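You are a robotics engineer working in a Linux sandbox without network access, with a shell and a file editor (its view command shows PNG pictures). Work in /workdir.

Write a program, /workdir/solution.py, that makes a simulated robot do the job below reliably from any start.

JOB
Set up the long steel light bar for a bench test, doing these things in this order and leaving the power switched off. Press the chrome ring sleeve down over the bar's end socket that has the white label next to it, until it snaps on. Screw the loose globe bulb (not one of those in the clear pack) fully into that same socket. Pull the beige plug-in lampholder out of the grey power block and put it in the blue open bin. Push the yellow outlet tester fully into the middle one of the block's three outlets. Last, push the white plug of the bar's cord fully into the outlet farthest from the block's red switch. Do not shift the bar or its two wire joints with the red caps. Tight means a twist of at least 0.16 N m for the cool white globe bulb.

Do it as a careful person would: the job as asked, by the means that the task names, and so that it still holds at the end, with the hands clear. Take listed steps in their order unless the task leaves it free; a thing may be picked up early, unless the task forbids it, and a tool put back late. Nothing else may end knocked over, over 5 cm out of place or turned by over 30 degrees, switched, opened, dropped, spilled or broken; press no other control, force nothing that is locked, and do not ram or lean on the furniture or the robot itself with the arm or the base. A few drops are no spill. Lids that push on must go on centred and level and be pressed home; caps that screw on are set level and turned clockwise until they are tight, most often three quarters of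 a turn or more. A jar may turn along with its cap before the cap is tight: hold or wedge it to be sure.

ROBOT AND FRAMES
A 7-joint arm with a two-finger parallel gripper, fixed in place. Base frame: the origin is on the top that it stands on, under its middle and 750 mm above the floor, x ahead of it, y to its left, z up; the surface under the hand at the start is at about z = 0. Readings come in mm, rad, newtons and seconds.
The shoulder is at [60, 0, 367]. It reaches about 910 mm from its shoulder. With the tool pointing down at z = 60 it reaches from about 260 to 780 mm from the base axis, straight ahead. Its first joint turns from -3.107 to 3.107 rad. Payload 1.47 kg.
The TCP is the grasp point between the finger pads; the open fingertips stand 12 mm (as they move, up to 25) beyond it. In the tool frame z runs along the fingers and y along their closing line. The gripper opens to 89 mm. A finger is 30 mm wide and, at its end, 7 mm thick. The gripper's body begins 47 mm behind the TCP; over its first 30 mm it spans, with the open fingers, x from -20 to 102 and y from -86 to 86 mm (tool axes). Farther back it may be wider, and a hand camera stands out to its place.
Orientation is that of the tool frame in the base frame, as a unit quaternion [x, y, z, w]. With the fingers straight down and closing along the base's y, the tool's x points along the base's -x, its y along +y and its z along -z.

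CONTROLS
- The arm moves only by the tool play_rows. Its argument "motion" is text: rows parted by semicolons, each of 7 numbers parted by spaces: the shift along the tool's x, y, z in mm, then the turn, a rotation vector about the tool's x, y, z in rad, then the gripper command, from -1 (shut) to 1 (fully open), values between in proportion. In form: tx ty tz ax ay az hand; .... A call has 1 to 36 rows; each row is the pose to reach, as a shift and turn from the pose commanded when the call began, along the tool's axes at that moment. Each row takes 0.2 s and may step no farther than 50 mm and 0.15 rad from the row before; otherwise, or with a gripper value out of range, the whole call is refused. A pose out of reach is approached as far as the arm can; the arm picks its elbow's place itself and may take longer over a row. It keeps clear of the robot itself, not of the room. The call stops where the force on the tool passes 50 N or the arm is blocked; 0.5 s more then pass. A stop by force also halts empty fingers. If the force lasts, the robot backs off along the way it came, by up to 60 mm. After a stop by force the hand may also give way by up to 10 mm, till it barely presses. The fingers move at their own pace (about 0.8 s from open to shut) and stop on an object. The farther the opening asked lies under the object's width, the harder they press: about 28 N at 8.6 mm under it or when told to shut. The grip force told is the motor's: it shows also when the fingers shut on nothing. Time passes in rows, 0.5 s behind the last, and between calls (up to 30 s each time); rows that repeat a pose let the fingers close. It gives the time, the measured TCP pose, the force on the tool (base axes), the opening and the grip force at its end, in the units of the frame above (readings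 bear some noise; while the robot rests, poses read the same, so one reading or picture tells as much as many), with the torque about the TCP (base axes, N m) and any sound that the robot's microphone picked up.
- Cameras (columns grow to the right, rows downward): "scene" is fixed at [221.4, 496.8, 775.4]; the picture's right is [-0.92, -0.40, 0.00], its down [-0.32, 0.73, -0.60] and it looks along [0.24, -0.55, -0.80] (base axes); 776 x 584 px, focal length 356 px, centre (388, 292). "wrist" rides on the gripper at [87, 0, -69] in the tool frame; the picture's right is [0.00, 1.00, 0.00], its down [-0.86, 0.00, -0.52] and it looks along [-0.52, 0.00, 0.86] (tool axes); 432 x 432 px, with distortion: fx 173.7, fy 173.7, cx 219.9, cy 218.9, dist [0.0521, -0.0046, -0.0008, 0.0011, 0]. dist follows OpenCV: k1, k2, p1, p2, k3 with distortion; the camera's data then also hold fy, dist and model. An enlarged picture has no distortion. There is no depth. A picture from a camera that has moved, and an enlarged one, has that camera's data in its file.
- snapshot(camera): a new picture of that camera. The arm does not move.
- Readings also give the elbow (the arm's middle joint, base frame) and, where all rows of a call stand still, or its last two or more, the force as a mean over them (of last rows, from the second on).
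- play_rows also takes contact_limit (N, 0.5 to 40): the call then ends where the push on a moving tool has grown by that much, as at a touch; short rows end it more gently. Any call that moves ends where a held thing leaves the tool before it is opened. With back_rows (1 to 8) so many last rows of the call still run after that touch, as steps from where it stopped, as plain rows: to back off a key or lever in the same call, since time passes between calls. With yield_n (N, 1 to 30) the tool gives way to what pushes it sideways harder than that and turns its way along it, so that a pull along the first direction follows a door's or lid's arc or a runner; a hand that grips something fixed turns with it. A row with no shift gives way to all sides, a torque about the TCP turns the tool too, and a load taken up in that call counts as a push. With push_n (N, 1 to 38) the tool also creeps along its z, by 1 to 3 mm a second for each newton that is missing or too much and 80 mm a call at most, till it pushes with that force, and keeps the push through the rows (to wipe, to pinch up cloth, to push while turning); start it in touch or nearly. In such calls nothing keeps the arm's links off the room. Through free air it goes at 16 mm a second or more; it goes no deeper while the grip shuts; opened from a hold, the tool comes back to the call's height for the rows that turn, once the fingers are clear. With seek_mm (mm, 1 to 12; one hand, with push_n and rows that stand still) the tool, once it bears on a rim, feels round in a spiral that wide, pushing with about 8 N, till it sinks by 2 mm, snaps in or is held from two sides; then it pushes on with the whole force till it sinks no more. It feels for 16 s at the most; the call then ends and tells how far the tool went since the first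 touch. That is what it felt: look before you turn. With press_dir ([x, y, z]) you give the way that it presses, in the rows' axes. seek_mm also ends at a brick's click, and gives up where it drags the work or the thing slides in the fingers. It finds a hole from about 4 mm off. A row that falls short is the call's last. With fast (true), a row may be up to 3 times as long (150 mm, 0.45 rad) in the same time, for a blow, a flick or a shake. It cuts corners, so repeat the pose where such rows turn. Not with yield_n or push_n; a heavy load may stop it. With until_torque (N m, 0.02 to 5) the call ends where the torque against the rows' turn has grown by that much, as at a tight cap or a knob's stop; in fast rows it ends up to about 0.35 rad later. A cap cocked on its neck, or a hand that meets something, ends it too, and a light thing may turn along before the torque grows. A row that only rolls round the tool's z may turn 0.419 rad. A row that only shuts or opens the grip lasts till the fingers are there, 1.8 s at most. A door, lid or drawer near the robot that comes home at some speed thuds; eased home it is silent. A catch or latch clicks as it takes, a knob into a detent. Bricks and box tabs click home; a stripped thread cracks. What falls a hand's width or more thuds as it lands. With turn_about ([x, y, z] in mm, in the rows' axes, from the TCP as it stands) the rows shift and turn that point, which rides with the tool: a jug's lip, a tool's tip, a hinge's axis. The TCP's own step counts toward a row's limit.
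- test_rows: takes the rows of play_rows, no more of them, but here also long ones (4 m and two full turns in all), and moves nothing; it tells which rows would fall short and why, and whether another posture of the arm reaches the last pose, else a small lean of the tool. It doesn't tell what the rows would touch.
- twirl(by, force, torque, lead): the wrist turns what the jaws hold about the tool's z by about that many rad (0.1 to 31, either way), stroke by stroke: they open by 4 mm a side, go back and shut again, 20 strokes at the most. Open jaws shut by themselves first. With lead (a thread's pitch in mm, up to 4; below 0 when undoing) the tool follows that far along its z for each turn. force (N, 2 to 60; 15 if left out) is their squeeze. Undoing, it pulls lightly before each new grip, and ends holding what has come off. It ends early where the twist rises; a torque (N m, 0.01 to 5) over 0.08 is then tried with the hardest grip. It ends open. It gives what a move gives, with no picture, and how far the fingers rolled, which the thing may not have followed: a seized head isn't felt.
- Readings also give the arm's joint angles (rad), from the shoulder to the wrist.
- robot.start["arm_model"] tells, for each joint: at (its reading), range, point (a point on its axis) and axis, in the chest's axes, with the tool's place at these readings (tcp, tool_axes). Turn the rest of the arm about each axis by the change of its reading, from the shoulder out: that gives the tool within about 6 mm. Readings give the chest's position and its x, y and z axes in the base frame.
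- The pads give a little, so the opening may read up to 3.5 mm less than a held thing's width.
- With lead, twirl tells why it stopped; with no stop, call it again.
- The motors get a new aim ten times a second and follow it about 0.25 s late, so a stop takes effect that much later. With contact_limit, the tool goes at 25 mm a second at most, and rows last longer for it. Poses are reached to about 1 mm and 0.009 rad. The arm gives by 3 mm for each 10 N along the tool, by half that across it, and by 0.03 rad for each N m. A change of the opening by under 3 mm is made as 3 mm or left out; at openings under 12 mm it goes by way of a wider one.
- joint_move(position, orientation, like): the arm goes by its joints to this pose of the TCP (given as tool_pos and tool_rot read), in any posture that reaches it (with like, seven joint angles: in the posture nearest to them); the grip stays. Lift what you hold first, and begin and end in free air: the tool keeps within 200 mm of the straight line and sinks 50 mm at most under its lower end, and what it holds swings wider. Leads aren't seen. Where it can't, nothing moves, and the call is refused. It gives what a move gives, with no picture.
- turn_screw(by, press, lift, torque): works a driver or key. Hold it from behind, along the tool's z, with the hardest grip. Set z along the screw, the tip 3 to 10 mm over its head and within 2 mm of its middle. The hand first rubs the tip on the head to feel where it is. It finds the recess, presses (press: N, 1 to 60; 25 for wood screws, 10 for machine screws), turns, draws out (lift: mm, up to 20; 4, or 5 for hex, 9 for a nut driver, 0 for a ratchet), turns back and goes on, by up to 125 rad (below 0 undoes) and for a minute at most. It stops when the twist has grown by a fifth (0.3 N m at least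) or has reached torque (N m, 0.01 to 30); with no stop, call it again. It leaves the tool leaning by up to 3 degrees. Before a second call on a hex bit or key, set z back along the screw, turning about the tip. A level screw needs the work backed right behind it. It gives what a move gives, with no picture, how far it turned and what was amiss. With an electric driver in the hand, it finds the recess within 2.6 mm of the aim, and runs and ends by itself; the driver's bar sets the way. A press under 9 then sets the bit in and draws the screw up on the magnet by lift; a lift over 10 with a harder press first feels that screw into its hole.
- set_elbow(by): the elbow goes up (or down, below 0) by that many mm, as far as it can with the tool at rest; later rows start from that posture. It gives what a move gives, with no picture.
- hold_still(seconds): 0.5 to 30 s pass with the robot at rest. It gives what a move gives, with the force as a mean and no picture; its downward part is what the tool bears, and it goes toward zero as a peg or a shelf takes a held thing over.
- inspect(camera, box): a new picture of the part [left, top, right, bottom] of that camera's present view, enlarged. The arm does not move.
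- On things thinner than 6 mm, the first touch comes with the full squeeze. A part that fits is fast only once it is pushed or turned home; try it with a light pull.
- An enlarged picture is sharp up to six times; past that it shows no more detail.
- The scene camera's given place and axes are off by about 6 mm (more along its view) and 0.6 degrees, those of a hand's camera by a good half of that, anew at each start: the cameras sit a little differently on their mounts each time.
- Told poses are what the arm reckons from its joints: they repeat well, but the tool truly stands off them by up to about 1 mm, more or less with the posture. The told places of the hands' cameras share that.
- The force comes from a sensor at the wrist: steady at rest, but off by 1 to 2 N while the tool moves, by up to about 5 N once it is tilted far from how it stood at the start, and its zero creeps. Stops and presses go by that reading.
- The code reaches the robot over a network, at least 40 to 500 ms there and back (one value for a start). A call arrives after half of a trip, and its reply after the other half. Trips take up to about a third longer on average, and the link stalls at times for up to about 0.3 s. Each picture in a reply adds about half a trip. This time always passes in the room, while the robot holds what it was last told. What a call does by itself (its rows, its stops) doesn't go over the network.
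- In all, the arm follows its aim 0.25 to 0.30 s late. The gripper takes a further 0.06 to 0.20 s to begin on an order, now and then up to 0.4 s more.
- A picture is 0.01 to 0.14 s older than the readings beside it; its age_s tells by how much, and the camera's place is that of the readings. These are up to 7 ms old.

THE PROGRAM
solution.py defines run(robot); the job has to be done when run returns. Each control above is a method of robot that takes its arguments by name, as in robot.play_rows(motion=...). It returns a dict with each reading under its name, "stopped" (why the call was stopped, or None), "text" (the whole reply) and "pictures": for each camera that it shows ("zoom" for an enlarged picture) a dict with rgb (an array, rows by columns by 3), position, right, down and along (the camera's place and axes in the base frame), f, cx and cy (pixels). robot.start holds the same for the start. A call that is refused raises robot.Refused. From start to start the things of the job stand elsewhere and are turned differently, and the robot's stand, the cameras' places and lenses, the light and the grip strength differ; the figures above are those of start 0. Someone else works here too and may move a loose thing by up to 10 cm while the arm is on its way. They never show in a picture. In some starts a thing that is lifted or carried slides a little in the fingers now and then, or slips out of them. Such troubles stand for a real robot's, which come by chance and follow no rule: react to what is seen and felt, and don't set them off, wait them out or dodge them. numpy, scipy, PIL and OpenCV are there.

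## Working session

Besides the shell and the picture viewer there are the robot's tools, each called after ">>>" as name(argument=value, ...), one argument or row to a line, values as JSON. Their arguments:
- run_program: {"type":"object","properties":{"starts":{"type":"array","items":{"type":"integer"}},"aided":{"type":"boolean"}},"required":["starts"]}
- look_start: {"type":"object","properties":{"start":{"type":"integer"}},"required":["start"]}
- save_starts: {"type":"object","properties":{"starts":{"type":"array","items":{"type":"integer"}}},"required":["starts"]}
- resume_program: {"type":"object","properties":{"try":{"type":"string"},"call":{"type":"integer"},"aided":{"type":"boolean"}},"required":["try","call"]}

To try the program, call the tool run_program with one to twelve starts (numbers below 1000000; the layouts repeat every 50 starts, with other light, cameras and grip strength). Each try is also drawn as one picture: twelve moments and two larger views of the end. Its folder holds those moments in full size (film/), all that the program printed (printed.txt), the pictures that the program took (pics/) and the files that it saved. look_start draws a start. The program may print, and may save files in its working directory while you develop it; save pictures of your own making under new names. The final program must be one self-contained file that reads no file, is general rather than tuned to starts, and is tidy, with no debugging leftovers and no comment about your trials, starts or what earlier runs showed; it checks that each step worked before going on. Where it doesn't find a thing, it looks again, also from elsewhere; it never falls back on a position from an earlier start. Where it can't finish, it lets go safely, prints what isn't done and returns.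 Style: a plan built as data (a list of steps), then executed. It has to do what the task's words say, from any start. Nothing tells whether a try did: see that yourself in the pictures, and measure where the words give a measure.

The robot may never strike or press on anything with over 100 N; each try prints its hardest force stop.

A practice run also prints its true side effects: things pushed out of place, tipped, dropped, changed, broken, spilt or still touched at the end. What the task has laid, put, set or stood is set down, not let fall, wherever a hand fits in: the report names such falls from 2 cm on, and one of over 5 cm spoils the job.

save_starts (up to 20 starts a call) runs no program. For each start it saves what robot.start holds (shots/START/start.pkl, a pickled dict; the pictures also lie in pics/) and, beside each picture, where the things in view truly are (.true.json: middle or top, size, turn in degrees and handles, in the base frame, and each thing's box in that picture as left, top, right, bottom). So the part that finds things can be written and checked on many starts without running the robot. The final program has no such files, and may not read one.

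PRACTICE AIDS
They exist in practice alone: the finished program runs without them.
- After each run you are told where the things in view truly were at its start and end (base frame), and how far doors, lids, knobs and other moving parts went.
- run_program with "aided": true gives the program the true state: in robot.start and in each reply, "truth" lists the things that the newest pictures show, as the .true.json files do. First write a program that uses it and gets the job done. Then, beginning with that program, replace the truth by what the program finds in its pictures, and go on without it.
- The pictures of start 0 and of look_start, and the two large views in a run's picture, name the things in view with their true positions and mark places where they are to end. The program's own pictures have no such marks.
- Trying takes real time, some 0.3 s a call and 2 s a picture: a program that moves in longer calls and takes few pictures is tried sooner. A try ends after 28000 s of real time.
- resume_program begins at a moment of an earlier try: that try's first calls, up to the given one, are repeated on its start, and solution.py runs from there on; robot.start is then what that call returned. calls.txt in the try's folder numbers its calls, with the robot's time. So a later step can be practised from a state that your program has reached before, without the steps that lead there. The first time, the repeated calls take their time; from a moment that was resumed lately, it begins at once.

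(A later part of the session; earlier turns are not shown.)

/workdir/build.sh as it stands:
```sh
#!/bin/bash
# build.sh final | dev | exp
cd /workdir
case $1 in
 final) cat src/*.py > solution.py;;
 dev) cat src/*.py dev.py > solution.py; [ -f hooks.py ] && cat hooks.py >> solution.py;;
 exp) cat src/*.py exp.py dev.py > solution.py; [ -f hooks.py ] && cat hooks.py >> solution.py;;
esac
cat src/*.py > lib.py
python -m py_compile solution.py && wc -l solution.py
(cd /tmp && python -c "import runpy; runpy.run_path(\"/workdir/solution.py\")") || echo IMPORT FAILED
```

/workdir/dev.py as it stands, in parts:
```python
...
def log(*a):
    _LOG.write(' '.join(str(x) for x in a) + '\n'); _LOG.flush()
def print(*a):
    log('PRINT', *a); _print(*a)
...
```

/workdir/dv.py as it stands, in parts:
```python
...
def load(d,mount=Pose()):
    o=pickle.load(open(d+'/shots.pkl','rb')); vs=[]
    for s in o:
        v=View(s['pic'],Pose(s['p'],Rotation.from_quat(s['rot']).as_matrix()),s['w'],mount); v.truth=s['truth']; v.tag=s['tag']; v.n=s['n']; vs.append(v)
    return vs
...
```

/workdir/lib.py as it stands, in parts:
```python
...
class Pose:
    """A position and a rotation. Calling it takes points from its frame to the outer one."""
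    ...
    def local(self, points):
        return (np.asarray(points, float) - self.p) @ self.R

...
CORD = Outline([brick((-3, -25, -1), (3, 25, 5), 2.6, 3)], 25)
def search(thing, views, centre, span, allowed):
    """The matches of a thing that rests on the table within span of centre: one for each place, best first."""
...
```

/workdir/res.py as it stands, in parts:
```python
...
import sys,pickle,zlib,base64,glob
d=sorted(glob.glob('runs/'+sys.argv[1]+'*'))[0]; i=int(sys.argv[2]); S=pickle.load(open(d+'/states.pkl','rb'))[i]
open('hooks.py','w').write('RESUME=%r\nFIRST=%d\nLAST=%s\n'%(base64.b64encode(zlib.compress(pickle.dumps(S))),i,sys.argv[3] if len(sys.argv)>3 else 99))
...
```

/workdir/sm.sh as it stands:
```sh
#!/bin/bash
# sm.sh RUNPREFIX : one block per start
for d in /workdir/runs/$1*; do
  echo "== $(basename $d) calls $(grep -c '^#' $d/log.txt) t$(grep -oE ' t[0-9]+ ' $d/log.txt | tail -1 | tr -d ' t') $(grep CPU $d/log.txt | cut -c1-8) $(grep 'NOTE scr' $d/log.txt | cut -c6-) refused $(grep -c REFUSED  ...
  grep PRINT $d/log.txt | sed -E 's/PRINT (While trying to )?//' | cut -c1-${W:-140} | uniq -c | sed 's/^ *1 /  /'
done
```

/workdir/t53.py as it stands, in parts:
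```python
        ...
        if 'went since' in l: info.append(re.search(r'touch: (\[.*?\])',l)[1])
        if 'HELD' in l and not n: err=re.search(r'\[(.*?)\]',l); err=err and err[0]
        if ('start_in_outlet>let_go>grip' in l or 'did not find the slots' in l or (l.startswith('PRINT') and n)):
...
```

View /workdir/v/s.png

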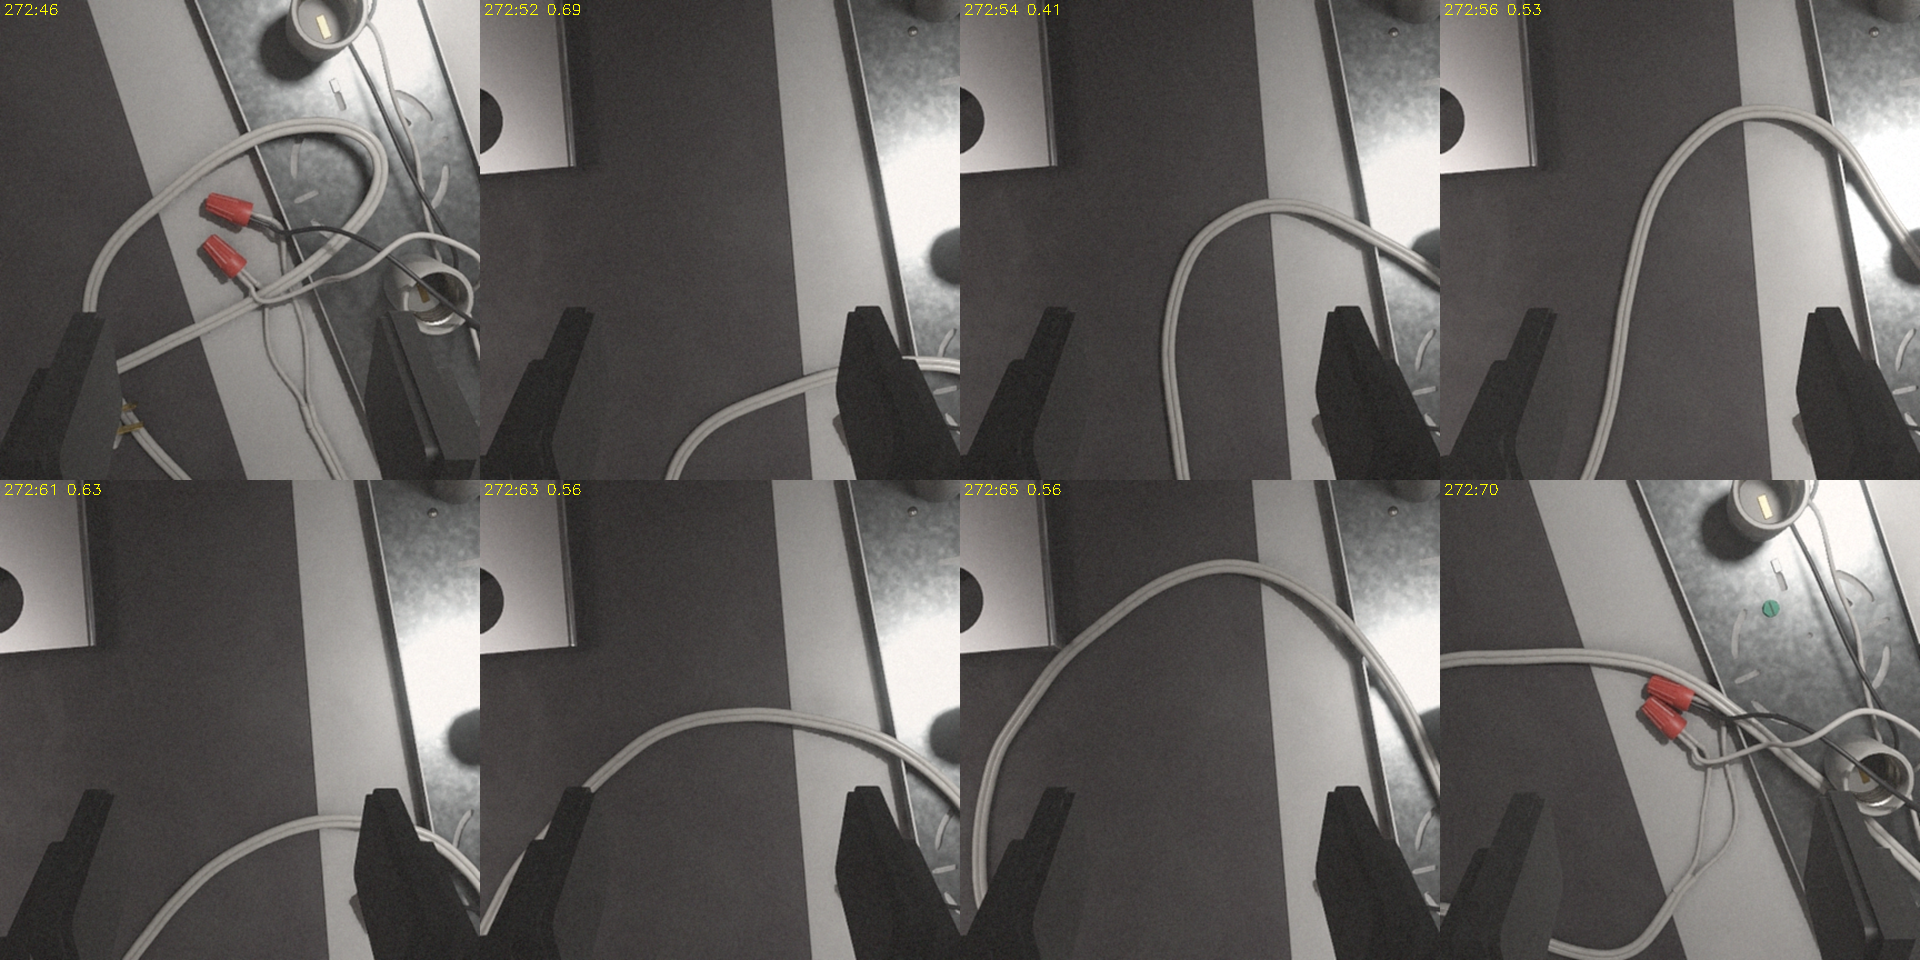

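```bash
cd /workdir && python sp.py 088_start272 53,55,62,64 4 480 raw && cp v/s.png v/s1.png && sed -n '513,577p' runs/088_start272/log.txt | grep -v "SEE CORD" | cut -c1-130; ls runs/088_start272 runs/088_start272/film; cat t41.py
```

```text
STEP 14 pay out more cord after call 403
#404 play_ pay_out>loop_end>views_of>look_at>grip t640 [470.   94.4 137. ] F [-0.3  0.2 -0.2] M [-0.04, -0.03, -0.03] w 59.8 q [0.
#405 joint pay_out>loop_end>views_of>look_at>go>approach>travel t642 [412.7 267.  141.2] F [-0.3  0.  -0.1] M [-0.02, -0.03, -0.03
#406 joint pay_out>loop_end>views_of>look_at>go>approach>travel t644 [280.3 403.  154.5] F [-0.1  0.3 -0.1] M [-0.03, 0.0, -0.03] 
#407 joint pay_out>loop_end>views_of>look_at>go>approach>travel t645 [ 98.  468.4 175.6] F [-0.4  0.5 -0.3] M [-0.05, -0.03, -0.05
#408 pic 61 pay_out>loop_end>views_of>zoom
   CAPS black [0, 0] white [1, 0]
#409 joint pay_out>look_at>go>approach>travel t647 [ 22.1 315.1 178.1] F [-0.1  1.2  0. ] M [-0.2, 0.0, -0.03] w 59.8 q [1.64, -0.
#410 pic 62 pay_out>zoom
   CAPS black [0, 0] white [1, 0]
#411 joint pay_out>approach>travel t650 [-34.5 284.5 104.6] F [-0.5  0.  -0.2] M [-0.01, -0.06, -0.02] w 59.8 q [1.76, 0.01, 0.13,
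#412 play_ pay_out>carry_cord>grip t651 [-34.5 284.4 104.5] F [-0.2  0.4 -0.1] M [-0.07, -0.01, -0.03] w 36.0 q [1.76, 0.01, 0.13,
#413 play_ pay_out>carry_cord>line t653 [-35.  285.1  39.7] F [-0.4  0.2  0.4] M [-0.04, -0.05, -0.02] w 36.0 q [1.84, 0.32, 0.02,
#414 play_ pay_out>carry_cord>line t656 [-35.2 285.6  24.7] F [-0.4 -0.1  1.1] M [-0.04, -0.08, -0.04] w 36.0 q [1.86, 0.4, -0.0, 
#415 play_ pay_out>carry_cord>nudge t657 [-35.3 286.   25.9] F [-0.1  0.2  0.2] M [-0.05, 0.0, -0.02] w 36.0 q [1.86, 0.39, -0.0, 
#416 play_ pay_out>carry_cord>grip t658 [-35.4 286.   25.9] F [-0.5  0.4  0. ] M [-0.06, -0.03, -0.02] w 4.9 q [1.86, 0.39, -0.0, 
#417 play_ pay_out>carry_cord>line t659 [-34.4 285.3  45.6] F [-0.7  0.2 -0.4] M [-0.01, -0.05, -0.03] w 4.9 q [1.82, 0.3, 0.03, 2
#418 play_ pay_out>carry_cord>line t661 [ -7.6 376.   57.2] F [-0.9  0.3  0.3] M [-0.09, -0.1, -0.04] w 4.9 q [1.52, 0.38, 0.18, 2
#419 play_ pay_out>carry_cord>line t663 [ 35.4 468.8  57.4] F [-0.6  0.3  0. ] M [-0.06, -0.05, -0.03] w 4.9 q [1.47, 0.54, 0.14, 
#420 play_ pay_out>carry_cord>line t664 [ 36.  469.5  33.9] F [-0.3  0.5  0.2] M [-0.11, -0.01, -0.03] w 4.9 q [1.48, 0.61, 0.12, 
#421 play_ pay_out>carry_cord>grip t666 [ 35.3 468.8  33.8] F [ 0.   0.3 -0.3] M [-0.05, 0.01, -0.03] w 35.7 q [1.48, 0.61, 0.12, 
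#422 play_ pay_out>carry_cord>line t668 [ 35.5 467.7 134.1] F [-0.8 -0.1 -0.2] M [0.01, -0.1, -0.03] w 35.7 q [1.41, 0.33, 0.21, 2
#423 play_ pay_out>loop_end>views_of>look_at>grip t669 [ 35.4 468.1 134.3] F [-0.4  0.3 -0.4] M [-0.06, -0.04, -0.03] w 59.5 q [1.
#424 joint pay_out>loop_end>views_of>look_at>go>approach>travel t670 [ 61.3 476.2 144.8] F [-0.4  0.4 -0.2] M [-0.05, -0.04, -0.05
#425 joint pay_out>loop_end>views_of>look_at>go>approach>travel t672 [ 98.4 469.2 176.7] F [0.  0.1 0. ] M [-0.03, 0.02, -0.02] w 
#426 pic 63 pay_out>loop_end>views_of>zoom
   CAPS black [0, 0] white [3, 8]
#427 joint pay_out>look_at>go>approach>travel t674 [ 21.2 316.4 178.2] F [-0.4  0.5 -0.1] M [-0.08, -0.03, -0.03] w 59.5 q [1.67, 
#428 pic 64 pay_out>zoom
   CAPS black [0, 0] white [3, 8]
#429 joint pay_out>approach>travel t675 [-64.7 332.5 105.3] F [ 0.1  0.1 -0.1] M [-0.04, 0.04, -0.02] w 59.5 q [1.86, 0.14, 0.06, 
#430 play_ pay_out>carry_cord>grip t677 [-64.5 332.5 105.4] F [-0.1  0.2  0.1] M [-0.04, 0.0, -0.03] w 35.7 q [1.86, 0.14, 0.06, 2
#431 play_ pay_out>carry_cord>line t678 [-64.5 332.3  40.1] F [-0.5  0.5 -0.1] M [-0.08, -0.06, -0.03] w 35.7 q [1.88, 0.39, 0.03,
#432 play_ pay_out>carry_cord>line t681 [-64.5 333.   24.9] F [-0.1  0.4  0.9] M [-0.14, -0.01, -0.02] w 35.7 q [1.89, 0.46, 0.02,
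#433 play_ pay_out>carry_cord>nudge t682 [-65.1 332.4  25.8] F [-0.2  0.3  0. ] M [-0.06, -0.01, -0.02] w 35.7 q [1.9, 0.45, 0.02,
#434 play_ pay_out>carry_cord>grip t684 [-64.4 333.   25.6] F [-0.3  0.2 -0.1] M [-0.05, -0.03, -0.03] w 4.9 q [1.89, 0.45, 0.02, 
#435 play_ pay_out>carry_cord>line t685 [-64.2 332.   45.5] F [-0.3  0.2 -0.3] M [-0.07, -0.05, -0.03] w 4.9 q [1.88, 0.37, 0.03, 
#436 play_ pay_out>carry_cord>line t686 [-21.7 399.8  56.7] F [-0.9  0.6 -0.6] M [-0.12, -0.09, -0.03] w 4.9 q [1.72, 0.42, 0.04, 
#437 play_ pay_out>carry_cord>line t688 [ 24.8 467.8  56.3] F [-0.3  0.4 -0.5] M [-0.08, 0.0, -0.02] w 4.9 q [1.65, 0.54, -0.0, 2.
#438 play_ pay_out>carry_cord>line t689 [ 24.2 467.7  32.3] F [-0.6  0.4 -0.2] M [-0.08, -0.07, -0.02] w 4.9 q [1.65, 0.6, -0.0, 2
#439 play_ pay_out>carry_cord>grip t691 [ 24.2 467.5  32.1] F [-0.4  0.4 -0.3] M [-0.08, -0.03, -0.02] w 36.0 q [1.65, 0.6, -0.0, 
#440 play_ pay_out>carry_cord>line t692 [ 24.9 466.4 131.8] F [-0.1  0.3 -0.3] M [-0.06, -0.01, -0.03] w 35.7 q [1.64, 0.33, 0.01,
#441 play_ pay_out>loop_end>views_of>look_at>grip t694 [ 24.8 466.6 131.9] F [-0.5  0.4  0. ] M [-0.08, -0.07, -0.03] w 59.5 q [1.
#442 joint pay_out>loop_end>views_of>look_at>go>approach>travel t695 [ 61.7 476.2 145.3] F [0.  0.5 0. ] M [-0.08, 0.02, -0.03] w 
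#443 joint pay_out>loop_end>views_of>look_at>go>approach>travel t696 [ 98.1 468.9 176.2] F [-0.2  0.2 -0.2] M [-0.02, -0.01, -0.04
#444 pic 65 pay_out>loop_end>views_of>zoom
   CAPS black [0, 0] white [3, 10]
STEP 15 push the plug into the outlet farthest from the switch after call 444
runs/088_start272:
calls.txt
film
film.png
log.txt
pics
printed.txt
shots.pkl
solution.py
states.pkl

runs/088_start272/film:
00_0s.png
01_23s.png
02_75s.png
03_101s.png
04_125s.png
05_180s.png
06_234s.png
07_330s.png
08_438s.png
09_544s.png
10_746s.png
11_797s.png
import cv2,sys,glob,numpy as np
fs=[f for a in sys.argv[1:] for f in sorted(glob.glob('runs/'+a))]
ims=[cv2.imread(f) for f in fs]
print([i.shape for i in ims])
ims=[cv2.resize(i,(776,584)) for i in ims]
while len(ims)%2: ims.append(ims[0]*0)
cv2.imwrite('v/s.png',np.vstack([np.hstack(ims[i:i+2]) for i in range(0,len(ims),2)]))
```

View /workdir/v/s1.png

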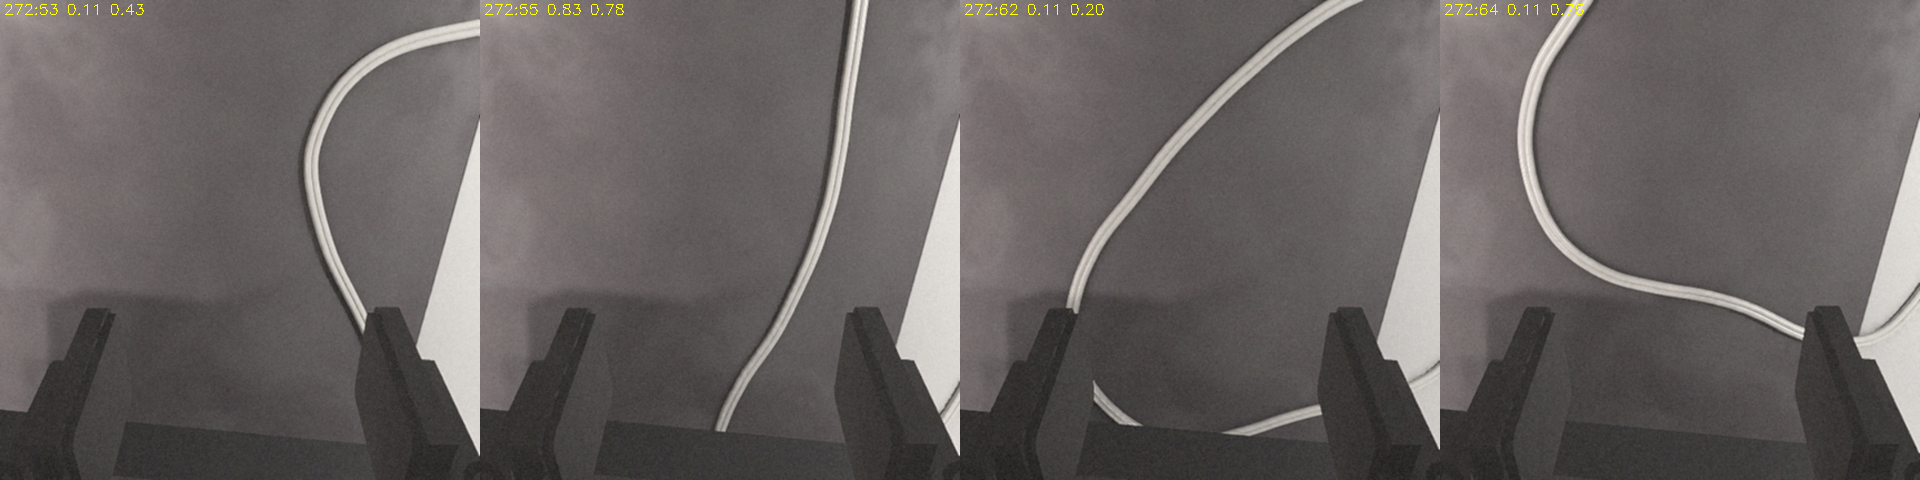

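```bash
cd /workdir && python - <<'E'
import cv2,numpy as np
ims=[cv2.imread('runs/088_start272/film/'+f) for f in ('00_0s.png','09_544s.png','10_746s.png','11_797s.png')]
print(ims[0].shape)
ims=[cv2.resize(i[200:584,300:660],None,fx=1.35,fy=1.35,interpolation=cv2.INTER_CUBIC) for i in ims]
cv2.imwrite('v/s.png',np.hstack(ims))
E
```

```text
(400, 640, 3)
```

View /workdir/v/s.png

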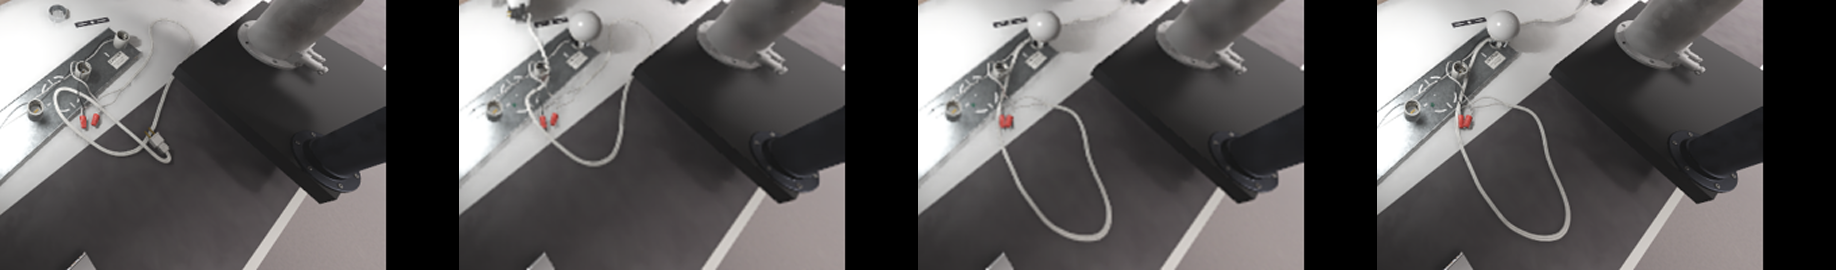

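```bash
cd /workdir && cat > t54.py <<'E'
from off import *
import re,sys
for r in sorted(sum([glob.glob('runs/'+a+'*') for a in sys.argv[1:]],[])):
    L=open(r+'/log.txt').read().split('\n')
    step=None; out={}; ends={}; bar=None
    try:
        S=pickle.load(open(r+'/states.pkl','rb')); b=S[max(S)]['job']['bar']; bar=Pose(b[1],b[2])
    except Exception: pass
    for i,l in enumerate(L):
        if l.startswith('STEP'): step=int(l.split()[1])
        m=re.search(r'CAPS black \[(.*?)\].*white \[(.*?)\]',l)
        if m:
            v='%s/%s'%(m.group(1).replace(' ',''),m.group(2).replace(' ',''))
            o=out.setdefault(step,[])
            if not o or o[-1]!=v: o.append(v)
        if 'loop_end>views_of>zoom' in l:
            m=[x for x in L[i+1:i+3] if 'SEE CORD' in x]
            if m: ends.setdefault(step,[]).append(int(bar.local(np.array(re.search(r'\[(.*?)\]',m[0]).group(1).split(),float))[1]))
    print(r[5:], ' | '.join('%d: %s%s'%(k,' '.join(v),ends.get(k,'')) for k,v in out.items() if k not in (10,11,13)))
E
python t54.py 088; cat res.py
```

```text
088_start252 9: 1,1/0,1 | 12: 1,2/2,3 1,3/2,3[228, 306, 357] | 14: 1,3/2,4 1,2/2,6 2,2/4,12[242, 345, 394] | 16: 2,0/4,12
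088_start253 9: 1,1/0,0 | 12: 2,3/4,3[227, 319, 362] | 14: 2,3/4,3 3,2/5,9 4,2/6,13[250, 326, 392] | 16: 4,0/5,13
088_start256 9: 1,1/0,0 | 12: 3,5/3,5 3,5/3,6[228, 334] | 14: 1,-2/3,6 2,0/4,9 2,0/4,12[225, 296, 374] | 16: 2,-2/3,11
088_start257 9: 1,1/0,1 | 12: 1,3/2,3[233, 302, 345] | 14: 1,3/2,3 1,3/2,7 1,3/4,13 2,3/3,15[252, 302, 356, 412] | 16: 2,2/3,15
088_start259 9: 1,1/0,0 | 12: 3,5/4,5 4,5/4,7[229, 336] | 14: 3,1/4,7 2,1/5,10 3,1/5,12[229, 303, 370] | 16: 0,-4/1,8
088_start266 9: 1,1/0,0 | 12: 3,3/3,4 4,7/3,5[225, 330, 366] | 14: 4,7/3,5 4,7/6,13 4,5/6,15[262, 323, 379] | 16: 2,-1/3,11
088_start267 9: 1,1/0,0 | 12: 2,3/2,3 2,5/2,3 2,5/2,4[230, 317, 369] | 14: 2,5/2,4 2,4/3,7 2,3/4,12[250, 324, 367] | 16: 1,-3/1,9
088_start272 9: 1,1/0,0 | 12: 0,0/1,0[226, 322, 361] | 14: 0,0/1,0 0,0/3,8 0,0/3,10[252, 323, 403] | 16: 1,-1/3,10
088_start277 9: 1,1/0,0 | 12: 2,4/3,4[228, 337] | 14: 1,-1/3,7 2,1/4,10 2,1/4,13[226, 303, 377] | 16: 1,-3/2,10
088_start281 9: 1,1/0,0 | 12: 2,4/2,4[234, 303, 350] | 14: 2,4/2,4 2,4/2,6 2,4/4,13 3,4/4,15[260, 303, 355, 410] | 16: 3,3/4,16
# res.py RUNDIR STEP [LAST]  -> hooks.py
import sys,pickle,zlib,base64,glob
d=sorted(glob.glob('runs/'+sys.argv[1]+'*'))[0]; i=int(sys.argv[2]); S=pickle.load(open(d+'/states.pkl','rb'))[i]
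open('hooks.py','w').write('RESUME=%r\nFIRST=%d\nLAST=%s\n'%(base64.b64encode(zlib.compress(pickle.dumps(S))),i,sys.argv[3] if len(sys.argv)>3 else 99))
print(d,'call',S['n'])
```

```bash
cd /workdir && python res.py 088_start281 14 16 && cat >> hooks.py <<'E'
_po = _Job.pay_out
def _po2(self, far): return _po(self, 365 if far > 360 else far)
_Job.pay_out = _po2
E
./build.sh dev; sed -n '/^    def plug_in/,/^    def start_in_outlet/p' src/6_job.py
```

```text
runs/088_start281 call 432
2103 solution.py
    def plug_in(self, insert):
        seat = self.block @ insert.seat
        if not self.stands_in(insert.thing, seat):
            if not self.load:
                self.make_ready(insert)
            self.carry([(0, seat.raised(insert.prongs - 6))], skip=["block", TESTER.name],
                       lead=self.block.R @ insert.lead)
            self.start_in_outlet(insert)
        self.press_home(insert)

    def make_ready(self, insert):
        """Takes and lays down a thing till it can be lifted in the hold from which it goes in."""
        thing = insert.thing
        for _ in range(9):
            rest = rest_of(thing, self.find(thing, self.floor([150, 250, 0])))
            try:
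                goal = self.take_up(insert, rest)
            except Moved as trouble:
                print(f"Looking again: {trouble}.")
                continue
            self.lift(PLUG_LIFT if thing is PLUG else HOVER)
            if goal is None:
                return
            self.lay(goal, insert.turns[goal][0])
        raise Trouble(f"the {thing.name} could not be taken in the right hold")

    def take_up(self, insert, rest):
        """Takes a thing in the most useful hold that is within reach; gives the rest to lay it in next."""
        thing, (holds, goal, moving) = insert.thing, insert.turns[rest]
        choices = [(holds, goal, []), (moving, rest, [])]
        if thing is TESTER:
            choices += [(tight_holds(self.places[thing.name], axis), rest, ["pen"]) for axis in (1, 2, 0)]
        for holds, goal, skip in choices:
            if holds:
                with suppress(OutOfReach):
                    self.pick(thing, holds, skip=skip)
                    return goal
        raise OutOfReach(f"the {thing.name} is out of the fingers' reach")

    def start_in_outlet(self, insert):
```

>>> resume_program(
  try="088_start281",
  call=432,
  aided=true,
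)

```text
start 281: the program ran to its end; ended at 846 s after 114 calls; force stops 1, the hardest at 50 N; side effects: none; picture: runs/089_start281/film.png
truly, at the start (base frame, mm): fourth lampholder middle [279.0, 153.0, 17.0], turned to 0.0 degrees (shut -2.0, open 2.0); plug-in lampholder middle [240.0, -345.0, 53.0], turned -90.0 degrees; parts bin top [464.0, -450.0, 4.0], turned 178.0 degrees; outlet tester middle [328.0, -141.0, 14.0], turned -107.0 degrees; middle bench outlet middle [240.0, -295.0, 31.0], turned -90.0 degrees; extension cord plug middle [71.0, 270.0, 8.0], turned -91.0 degrees; left bench outlet middle [240.0, -245.0, 31.0], turned -90.0 degrees; cool white globe bulb middle [440.0, 0.0, 50.0], turned -90.0 degrees; battery cap middle [324.0, -227.0, 10.0], turned 99.0 degrees; parts dish middle [590.0, -255.0, 21.0], turned -90.0 degrees; voltage pen button middle [338.0, -314.0, 20.0], slid to -0.0 (shut 0.0, open 2.0); voltage pen middle [335.0, -300.0, 9.0], turned 99.0 degrees; mounting crossbar middle [375.0, 159.0, 1.0], turned -111.0 degrees; packed mirror middle [623.0, 307.0, 280.0], turned -90.0 degrees
truly, at the end (base frame, mm): fourth lampholder middle [279.0, 156.0, 17.0], turned to -0.7 degrees (shut -2.0, open 2.0); plug-in lampholder middle [464.0, -453.0, 33.0], turned -30.0 degrees; parts bin top [464.0, -450.0, 4.0], turned 178.0 degrees; black lead middle [248.0, 295.0, 35.0]; white lead middle [244.0, 300.0, 30.0]; black wire splice middle [176.0, 293.0, 7.0], turned -97.0 degrees; wire nut middle [166.0, 294.0, 6.0], turned -97.0 degrees; wire nut middle [164.0, 281.0, 7.0], turned -111.0 degrees; white wire splice middle [174.0, 277.0, 7.0], turned -111.0 degrees; third lampholder middle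 [264.0, 300.0, 17.0], turned to -0.0 degrees (shut -2.0, open 2.0); green ground screw middle [242.0, 394.0, 3.0], turned -84.0 degrees; vanity light bar middle [257.0, 372.0, 10.0], turned -84.0 degrees; live cord tail middle [206.0, 244.0, 7.0]; second lampholder middle [249.0, 444.0, 17.0], turned to -0.0 degrees (shut -2.0, open 2.0); neutral cord tail middle [196.0, 238.0, 4.0]; split cord end middle [187.0, 193.0, 3.0], turned -130.0 degrees
truly, parts that move: fourth lampholder turns from -2 (shut) to 2 (open) degrees: 0 at the start, -0.7 to 0 on the way, -0.7 at the end; voltage pen button slides from 0 (shut) to 2 (open) mm: -0 at the start, -0 to -0 on the way, -0 at the end; test button slides from 0 (shut) to 3 (open) mm: -0 at the start, -0 to -0 on the way, -0 at the end; power block switch turns from -12 (shut) to 12 (open) degrees: -12 at the start, -12 to -12 on the way, -12 at the end; dimmer knob turns from -135 (shut) to 135 (open) degrees: 135 at the start, 135 to 135 on the way, 135 at the end; third lampholder turns from -2 (shut) to 2 (open) degrees: 0 at the start, 0 to 0 on the way, -0 at the end; desk lamp shade turns from 0 (shut) to 30 (open) degrees: -0 at the start, -0 to -0 on the way, -0 at the end; second lampholder turns from -2 (shut) to 2 (open) degrees: -0 at the start, -0 to -0 on the way, -0 at the end
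While trying to leave the red caps where they were: the red caps are seen 71 mm from their place.
While trying to leave the red caps where they were: the red caps are seen 71 mm from their place.
Not done: leave the red caps where they were
```

```bash
cd /workdir && python t54.py 089; grep -v "SEE CORD" runs/089_start281/log.txt | cut -c1-140 | sed -n '20,125p'
```

```text
089_start281 16: -9,-68/1,-58
#450 play_ _po2>pay_out>carry_cord>line t710 [ 65.6 298.5  45.2] F [0.1 0.1 0.3] M [-0.07, 0.01, -0.01] w 4.9 q [1.53, 0.3, 0.0, 2.82, -0.1,
#451 play_ _po2>pay_out>carry_cord>line t712 [ 66.1 361.3  56.4] F [-0.1  0.   0.3] M [-0.04, 0.0, 0.0] w 4.9 q [1.38, 0.34, 0.13, 2.62, -0.
#452 play_ _po2>pay_out>carry_cord>line t714 [ 82.5 426.3  57.5] F [ 0.1 -0.2  0. ] M [-0.05, 0.0, 0.0] w 4.9 q [1.41, 0.45, 0.09, 2.39, -0.
#453 play_ _po2>pay_out>carry_cord>line t715 [ 82.9 426.   32.9] F [-0.1  0.   0.1] M [-0.05, 0.0, 0.01] w 4.9 q [1.42, 0.53, 0.07, 2.37, -0
#454 play_ _po2>pay_out>carry_cord>grip t716 [ 82.9 425.9  33. ] F [0.  0.2 0.4] M [-0.06, 0.01, 0.01] w 35.6 q [1.42, 0.53, 0.07, 2.37, -0.
#455 play_ _po2>pay_out>carry_cord>line t718 [ 83.3 425.3 132.7] F [-0.2  0.   0.2] M [-0.04, -0.01, 0.0] w 35.6 q [1.35, 0.22, 0.16, 2.41, 
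#456 play_ _po2>pay_out>loop_end>views_of>look_at>grip t719 [ 83.4 425.7 132.9] F [-0.1  0.1  0.2] M [-0.05, 0.0, 0.0] w 59.6 q [1.35, 0.22,
#457 joint _po2>pay_out>loop_end>views_of>look_at>go>approach>travel t721 [ 88.2 429.6 144. ] F [-0.3  0.1  0.2] M [-0.05, -0.01, -0.01] w 5
#458 joint _po2>pay_out>loop_end>views_of>look_at>go>approach>travel t722 [ 97.4 420.1 174.9] F [-0.2  0.   0. ] M [-0.03, -0.01, -0.02] w 5
#459 pic 2 _po2>pay_out>loop_end>views_of>zoom
   CAPS vanit [0, 3]
STEP 15 push the plug into the outlet farthest from the switch after call 459
#460 joint plug_in>make_ready>find>examine>look_at>go>approach>travel t724 [277.2 357.5 146.5] F [ 0.  -0.1  0.1] M [-0.02, 0.02, 0.01] w 59
#461 joint plug_in>make_ready>find>examine>look_at>go>approach>travel t725 [408.3 221.1 119.1] F [-0.1 -0.1  0.3] M [-0.04, 0.02, 0.01] w 59
#462 joint plug_in>make_ready>find>examine>look_at>go>approach>travel t727 [460.4  43.5  93.8] F [-0.2  0.2  0.1] M [-0.07, 0.0, -0.01] w 59
#463 pic 3 plug_in>make_ready>find>examine>zoom
   SEE PLUG none
#464 joint plug_in>make_ready>find>lookouts>look_at>go>approach>travel t728 [465.9  44.7 207. ] F [-0.2  0.   0.5] M [-0.04, 0.02, 0.01] w 5
#465 pic 4 plug_in>make_ready>find>zoom
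   SEE PLUG none
#466 joint plug_in>make_ready>find>lookouts>look_at>go>approach>travel t730 [400.5   5.5 204.8] F [-0.1  0.   0.2] M [-0.03, 0.01, 0.0] w 59
#467 pic 5 plug_in>make_ready>find>zoom
   SEE PLUG none
#468 joint plug_in>make_ready>find>lookouts>look_at>go>approach>travel t732 [407.2 128.3 205.7] F [-0.2 -0.1  0.3] M [0.0, -0.02, 0.01] w 59
#469 joint plug_in>make_ready>find>lookouts>look_at>go>approach>travel t733 [367.7 252.4 206.9] F [-0.2  0.1  0.2] M [-0.05, 0.01, -0.01] w 
#470 pic 6 plug_in>make_ready>find>zoom
   CAPS vanit [0, 3]
   SEE PLUG 0.36 [402.8 243.7   8. ] yaw 94 up [0.0, 0.0, 1.0] TRUE [([403.0, 242.0, 8.0], 4.0, 90)]
#471 joint plug_in>make_ready>find>examine>look_at>go>approach>travel t735 [394.7 239.1  93.1] F [-0.4  0.1  0. ] M [-0.04, -0.04, 0.0] w 59
#472 pic 7 plug_in>make_ready>find>examine>zoom
   CAPS vanit [0, 3]
   SEE PLUG 0.51 [403.  242.9   8. ] yaw 94 up [0.0, 0.0, 1.0] TRUE [([403.0, 242.0, 8.0], 4.0, 90)]
#473 joint plug_in>make_ready>take_up>pick>approach>travel t737 [475.5 250.7 100.4] F [-0.5 -0.1 -0.1] M [-0.02, -0.04, -0.01] w 59.6 q [0.4
#474 joint plug_in>make_ready>take_up>pick>approach>travel t738 [502.6 254.  104.6] F [-0.3 -0.3  0.1] M [0.0, -0.02, 0.0] w 59.6 q [0.24, 0
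#475 joint plug_in>make_ready>take_up>pick>approach>travel t740 [476.  235.8 107.8] F [-0.4 -0.2  0.1] M [-0.02, -0.02, -0.03] w 59.6 q [0.0
#476 joint plug_in>make_ready>take_up>pick>approach>travel t741 [406.7 183.5 116.3] F [-0.4  0.   0.1] M [-0.04, -0.01, -0.03] w 59.6 q [-0.
#477 play_ plug_in>make_ready>take_up>pick>grip t743 [407.1 183.4 116.3] F [-0.3 -0.3  0.1] M [-0.02, -0.01, -0.04] w 33.7 q [-0.11, 0.89, -
#478 pic 8 plug_in>make_ready>take_up>pick>track>zoom
   CAPS vanit [0, 3]
   SEE PLUG 0.48 [401.2 243.8   8. ] yaw 93 up [0.0, 0.0, 1.0] TRUE [([403.0, 242.0, 8.0], 4.0, 90)]
#479 play_ plug_in>make_ready>take_up>pick>line t744 [403.9 184.2  55.8] F [-0.5 -0.2 -0.3] M [0.02, -0.02, -0.07] w 33.7 q [-0.14, 1.08, -0
#480 pic 9 plug_in>make_ready>take_up>pick>track>zoom
   CAPS vanit [0, 3]
   SEE PLUG 0.52 [401.7 244.1   8. ] yaw 92 up [0.0, 0.0, 1.0] TRUE [([403.0, 242.0, 8.0], 4.0, 90)]
#481 play_ plug_in>make_ready>take_up>pick>settle>line t745 [403.9 184.1  56.3] F [-0.4 -0.2  0. ] M [-0.01, -0.02, -0.06] w 33.7 q [-0.14, 
#482 play_ plug_in>make_ready>take_up>pick>line t748 [401.8 227.3  30.3] F [-0.2 -0.2  0. ] M [-0.01, 0.0, -0.03] w 33.7 q [-0.1, 1.15, 0.03
#483 play_ plug_in>make_ready>take_up>pick>grip t750 [401.7 227.4  30.4] F [-0.2 -0.4  0.1] M [-0.01, 0.0, -0.03] w 23.6 q [-0.1, 1.15, 0.03
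#484 play_ plug_in>make_ready>lift>line t751 [401.2 228.   55.6] F [-0.4 -0.3 -0.4] M [0.0, -0.01, -0.05] w 23.6 q [-0.1, 1.07, 0.03, 2.11, 
#485 joint plug_in>carry>approach>travel t752 [396.  181.1  86.2] F [-0.4  0.3 -0.5] M [-0.01, 0.01, -0.02] w 23.6 q [-0.19, 0.64, 0.08, 2.5
#486 joint plug_in>carry>approach>travel t754 [391.8 133.7 101.8] F [-0.4  0.2 -0.6] M [0.02, 0.0, -0.01] w 23.6 q [-0.15, 0.29, 0.12, 2.76,
#487 joint plug_in>carry>approach>travel t755 [387.1  86.5 113.4] F [-0.2  0.6 -0.6] M [-0.01, 0.01, -0.01] w 23.6 q [-0.18, 0.06, 0.27, 2.8
#488 joint plug_in>carry>approach>travel t756 [382.1  39.4 120. ] F [-0.1  0.2 -0.4] M [-0.03, 0.01, -0.01] w 23.6 q [-0.16, 0.0, 0.31, 2.78
#489 joint plug_in>carry>approach>travel t757 [377.   -7.9 122.5] F [-0.1  0.5 -0.2] M [-0.07, 0.0, 0.0] w 23.6 q [-0.02, 0.1, 0.09, 2.6, -0
#490 joint plug_in>carry>approach>travel t759 [372.8 -55.6 111. ] F [-0.2  0.3 -0.4] M [-0.06, 0.0, 0.01] w 23.6 q [-0.14, 0.34, 0.01, 2.3, 
#491 play_ plug_in>start_in_outlet>line_up>line t768 [ 261.7 -244.8   97.7] F [-0.1  0.7 -0.1] M [-0.08, -0.02, 0.01] w 23.6 q [-0.42, 0.32,
#492 pic 10 plug_in>start_in_outlet>line_up>follow_slide>zoom
   HELD plug world error of new held [-0.3 -0.2  2. ] tilt 3 
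#493 play_ plug_in>start_in_outlet>line_up>settle>line t771 [ 262.3 -245.1   87.7] F [-0.2  0.5 -0.2] M [-0.06, -0.02, 0.0] w 23.6 q [-0.42,
#494 play_ plug_in>start_in_outlet>slide_over>settle>line t772 [ 261.3 -244.1   87.8] F [-0.1  0.5 -0.2] M [-0.07, -0.02, 0.01] w 23.6 q [-0
#495 play_ plug_in>start_in_outlet>touch_down>line t774 [ 262.1 -244.2   80. ] F [0.  0.6 0.6] M [-0.07, -0.01, 0.0] w 23.6 q [-0.42, 0.38, 
#496 play_ plug_in>start_in_outlet t791 [ 261.8 -245.2   73.8] F [ 0.6 -0.3  1.8] M [-0.08, 0.04, 0.01] w 22.9 q [-0.42, 0.41, -0.26, 2.41, 
#497 play_ plug_in>start_in_outlet>press>nudge t792 [ 262.  -245.3   73.7] F [-0.4  0.6  6.4] M [-0.04, 0.16, -0.01] w 22.9 q [-0.42, 0.41, 
#498 play_ plug_in>start_in_outlet>press>nudge t793 [ 262.  -245.2   73.7] F [-0.3 -0.2  9.2] M [-0.08, 0.23, 0.01] w 22.9 q [-0.42, 0.41, -
#499 play_ plug_in>start_in_outlet>press>nudge t794 [ 262.  -245.3   73.4] F [ 0.5  1.3 11.2] M [-0.03, 0.24, -0.02] w 22.9 q [-0.42, 0.41, 
#500 play_ plug_in>start_in_outlet>press>nudge t794 [ 261.7 -244.9   70.6] F [ 1.6 -0.5  6.3] M [-0.09, 0.11, 0.03] w 22.9 q [-0.42, 0.42, -
#501 play_ plug_in>start_in_outlet>press>nudge t795 [ 261.8 -244.9   69.8] F [ 0.3 -1.8  7.7] M [-0.15, 0.17, 0.05] w 22.9 q [-0.42, 0.42, -
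#502 play_ plug_in>start_in_outlet>press>nudge t796 [ 261.7 -244.9   69.6] F [ 1.5 -1.5  9.9] M [-0.14, 0.16, 0.05] w 22.9 q [-0.42, 0.42, -
#503 play_ plug_in>start_in_outlet>press>nudge t797 [ 261.7 -244.9   69.3] F [ 2.8 -1.2 12.1] M [-0.13, 0.16, 0.04] w 22.9 q [-0.42, 0.42, -
#504 play_ plug_in>start_in_outlet>press>nudge t798 [ 262.  -244.9   68.7] F [ 0.8 -0.8 15.2] M [-0.1, 0.31, 0.02] w 22.9 q [-0.42, 0.43, -0
#505 play_ plug_in>start_in_outlet>add_load>nudge t799 [ 261.9 -245.1   68.7] F [-0.5  0.   3.4] M [-0.1, 0.06, 0.04] w 22.9 q [-0.42, 0.42,
#506 play_ plug_in>start_in_outlet>is_caught>nudge t800 [ 261.9 -244.9   68.8] F [-0.3 -4.1  2. ] M [-0.17, 0.06, 0.08] w 22.9 q [-0.42, 0.4
#507 play_ plug_in>start_in_outlet>is_caught>nudge t801 [ 262.  -245.4   68.8] F [-0.5  4.3  4.7] M [0.02, 0.1, -0.06] w 22.9 q [-0.42, 0.43
#508 play_ plug_in>start_in_outlet>is_caught>nudge t802 [ 262.  -245.2   68.8] F [-0.4  0.5  3.6] M [-0.01, 0.11, -0.01] w 22.9 q [-0.42, 0.
#509 play_ plug_in>start_in_outlet>let_go>grip t803 [ 261.9 -245.2   68.8] F [-0.1  0.   0.1] M [-0.04, 0.0, 0.0] w 34.0 q [-0.42, 0.42, -0.
#510 play_ plug_in>start_in_outlet>let_go>line t805 [ 288.3 -244.8  110.8] F [-0.1  0.1 -0.1] M [-0.05, 0.01, 0.01] w 34.0 q [-0.39, 0.34, -
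#511 play_ plug_in>start_in_outlet>let_go>line t806 [ 288.3 -245.   171. ] F [-0.3  0.1  0. ] M [-0.05, -0.02, 0.01] w 34.0 q [-0.38, 0.18, 
#512 play_ plug_in>press_home>grip t807 [ 288.5 -245.2  170.9] F [-0.2  0.2  0.1] M [-0.06, -0.01, 0.02] w 30.1 q [-0.38, 0.18, -0.25, 2.33,
#513 joint plug_in>press_home>approach>travel t809 [ 269.  -235.7  214.4] F [-0.2 -0.1  0. ] M [-0.03, 0.0, 0.01] w 30.1 q [-0.68, -0.16, -0
#514 joint plug_in>press_home>approach>travel t810 [ 239.8 -245.3  167.9] F [-0.2  0.1  0. ] M [-0.05, -0.01, 0.01] w 30.1 q [-0.92, -0.24, 
#515 play_ plug_in>press_home>line t813 [ 239.7 -244.6  105.8] F [-0.2  0.1  0.2] M [-0.04, 0.0, 0.01] w 30.1 q [-0.91, 0.01, -0.03, 2.84, -
#516 play_ plug_in>press_home>grip t815 [ 239.6 -244.4  105.6] F [0.1 0.2 0.1] M [-0.03, -0.07, 0.01] w 4.3 q [-0.91, 0.01, -0.03, 2.84, -0.
#517 play_ plug_in>press_home>line t816 [ 240.3 -244.6  105. ] F [0.8 0.2 0.9] M [-0.03, -0.05, 0.01] w 4.3 q [-0.9, 0.02, -0.03, 2.84, -0.0
#518 play_ plug_in>press_home>press>nudge t817 [ 239.9 -244.9  104.6] F [0.7 1.9 5. ] M [0.02, -0.04, 0.01] w 4.3 q [-0.91, 0.02, -0.03, 2.8
#519 play_ plug_in>press_home>press>nudge t818 [ 240.7 -244.7  104.5] F [-0.4  0.4  7.5] M [-0.03, -0.01, 0.02] w 4.3 q [-0.9, 0.02, -0.03, 
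#520 play_ plug_in>press_home>press>nudge t819 [ 240.9 -244.8  104.5] F [0.1 0.7 9.6] M [-0.02, -0.01, 0.02] w 4.3 q [-0.9, 0.02, -0.03, 2.8
#521 play_ plug_in>press_home>press>nudge t820 [ 240.4 -244.8  104.4] F [ 0.1  1.4 14.5] M [-0.01, -0.02, 0.0] w 4.3 q [-0.9, 0.02, -0.03, 2
#522 play_ plug_in>press_home>press>nudge t820 [ 240.6 -244.3  104.2] F [ 0.3  1.  16.4] M [-0.01, -0.02, 0.0] w 4.3 q [-0.9, 0.02, -0.03, 2
#523 play_ plug_in>press_home>press>nudge t821 [ 240.3 -243.8  104. ] F [ 0.5  0.5 18.4] M [-0.02, -0.04, 0.0] w 4.3 q [-0.9, 0.02, -0.03, 2
#524 play_ plug_in>press_home>press>nudge t822 [ 240.1 -243.8  103.7] F [ 0.1  1.1 21.5] M [-0.01, -0.06, 0.01] w 4.3 q [-0.9, 0.02, -0.03, 
#525 play_ plug_in>press_home>press>nudge t823 [ 240.3 -243.5  103. ] F [ 0.5  0.4 24.6] M [-0.02, -0.04, 0.0] w 4.3 q [-0.9, 0.02, -0.03, 2
#526 play_ plug_in>press_home>press>nudge t824 [ 240.  -243.6  102.7] F [ 1.1  1.5 27.7] M [0.05, -0.06, 0.0] w 4.3 q [-0.9, 0.02, -0.03, 2.
#527 play_ plug_in>press_home>press>nudge t825 [ 240.  -243.   102.5] F [ 0.8  0.1 29.3] M [-0.07, -0.03, 0.0] w 4.3 q [-0.9, 0.02, -0.03, 2
#528 play_ plug_in>press_home>press>nudge t826 [ 240.1 -242.8  102.2] F [ 0.5  0.  31.4] M [-0.07, -0.01, 0.0] w 4.3 q [-0.9, 0.02, -0.03, 2
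#529 play_ plug_in>press_home>press>nudge t827 [ 238.7 -242.6   98.4] F [-0.6 -3.  25.9] M [-0.18, -0.09, 0.03] w 4.3 q [-0.9, 0.04, -0.04, 
#530 play_ plug_in>press_home>press>nudge t828 [ 238.3 -242.8   98.3] F [ 2.3 -1.1 28.3] M [-0.06, -0.17, 0.0] w 4.3 q [-0.91, 0.04, -0.03, 
#531 play_ plug_in>press_home>press>nudge t828 [ 238.3 -243.    98.2] F [ 1.  -1.4 31.3] M [-0.07, -0.15, 0.01] w 4.3 q [-0.91, 0.04, -0.03,
#532 play_ plug_in>press_home>press>nudge t829 [ 238.2 -243.2   98.3] F [ 0.4 -1.  36.3] M [-0.01, -0.13, 0.02] w 4.3 q [-0.91, 0.04, -0.03,
#533 play_ plug_in>press_home>press>nudge t830 [ 238.2 -243.2   98.3] F [-0.2 -0.2 39.2] M [0.0, -0.13, 0.02] w 4.3 q [-0.91, 0.04, -0.02, 2
#534 play_ plug_in>press_home>add_load>nudge t831 [ 237.8 -243.5   99. ] F [2.3 0.1 1.7] M [-0.08, -0.1, 0.01] w 4.3 q [-0.9, 0.04, -0.04, 2
#535 play_ plug_in>press_home>grip t833 [ 237.7 -243.7   98. ] F [-0.1  0.1 -0.1] M [-0.06, 0.0, 0.0] w 30.4 q [-0.9, 0.04, -0.04, 2.85, 0.0
#536 play_ plug_in>press_home>line t834 [ 239.2 -245.4  168.6] F [ 0.   0.  -0.2] M [-0.04, 0.01, -0.01] w 30.4 q [-0.9, -0.25, -0.04, 2.83,
STEP 16 leave the red caps where they were after call 536
#537 play_ watch_caps><genexpr>>views_of>look_at>grip t836 [ 239.1 -245.3  168.3] F [-0.2  0.1 -0.2] M [-0.05, -0.01, -0.01] w 60.5 q [-0.9,
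#538 joint watch_caps><genexpr>>views_of>look_at>go>approach>travel t838 [ 355.3 -122.6  170.1] F [ 0.1  0.1 -0.2] M [-0.05, 0.03, 0.0] w 60
#539 joint watch_caps><genexpr>>views_of>look_at>go>approach>travel t840 [390.7  50.2 173.5] F [-0.4 -0.1 -0.3] M [-0.02, -0.04, 0.0] w 60.5
#540 joint watch_caps><genexpr>>views_of>look_at>go>approach>travel t841 [327.6 224.3 180. ] F [-0.1  0.  -0.2] M [-0.02, 0.0, 0.0] w 60.5 q
```

```bash
cd /workdir && ./sm.sh 088 | cut -c1-150 | head -40; python res.py 088_start253 14 16 && cat >> hooks.py <<'E'
_po = _Job.pay_out
def _po2(self, far): return _po(self, 365 if far > 360 else far)
_Job.pay_out = _po2
E
./build.sh dev
```

```text
== 088_start252 calls 499 t746 CPU 79.7 screwed 11.1 refused 0 | black [2, 0] white [4, 12]
  The job is done.
== 088_start253 calls 538 t960 CPU 100. screwed 11.9 refused 0 | black [4, 0] white [5, 13]
  The job is done.
== 088_start256 calls 514 t778 CPU 95.4 screwed 11.4 refused 0 | black [2, -2] white [3, 11]
  The job is done.
== 088_start257 calls 631 t1076 CPU 102. screwed 12.4 refused 1 | black [2, 2] white [3, 15]
  set the bulb in that socket: the bulb does not sit well in the fingers.
  The job is done.
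== 088_start259 calls 505 t768 CPU 81.2 screwed 11.7 refused 1 | black [0, -4] white [1, 8]
  The job is done.
== 088_start266 calls 518 t901 CPU 97.1 screwed 12.5 refused 0 | black [2, -1] white [3, 11]
  The job is done.
== 088_start267 calls 519 t924 CPU 88.6 screwed 11.1 refused 0 | black [1, -3] white [1, 9]
  Looking again: the tester is no longer where it was.
  The job is done.
== 088_start272 calls 522 t797 CPU 91.9 screwed 11.8 refused 0 | black [1, -1] white [3, 10]
  The job is done.
== 088_start277 calls 499 t775 CPU 87.2 screwed 11.4 refused 0 | black [1, -3] white [2, 10]
  The job is done.
== 088_start281 calls 578 t890 CPU 98.7 screwed 12.4 refused 1 | black [3, 3] white [4, 16]
  The job is done.
runs/088_start253 call 417
2103 solution.py
```

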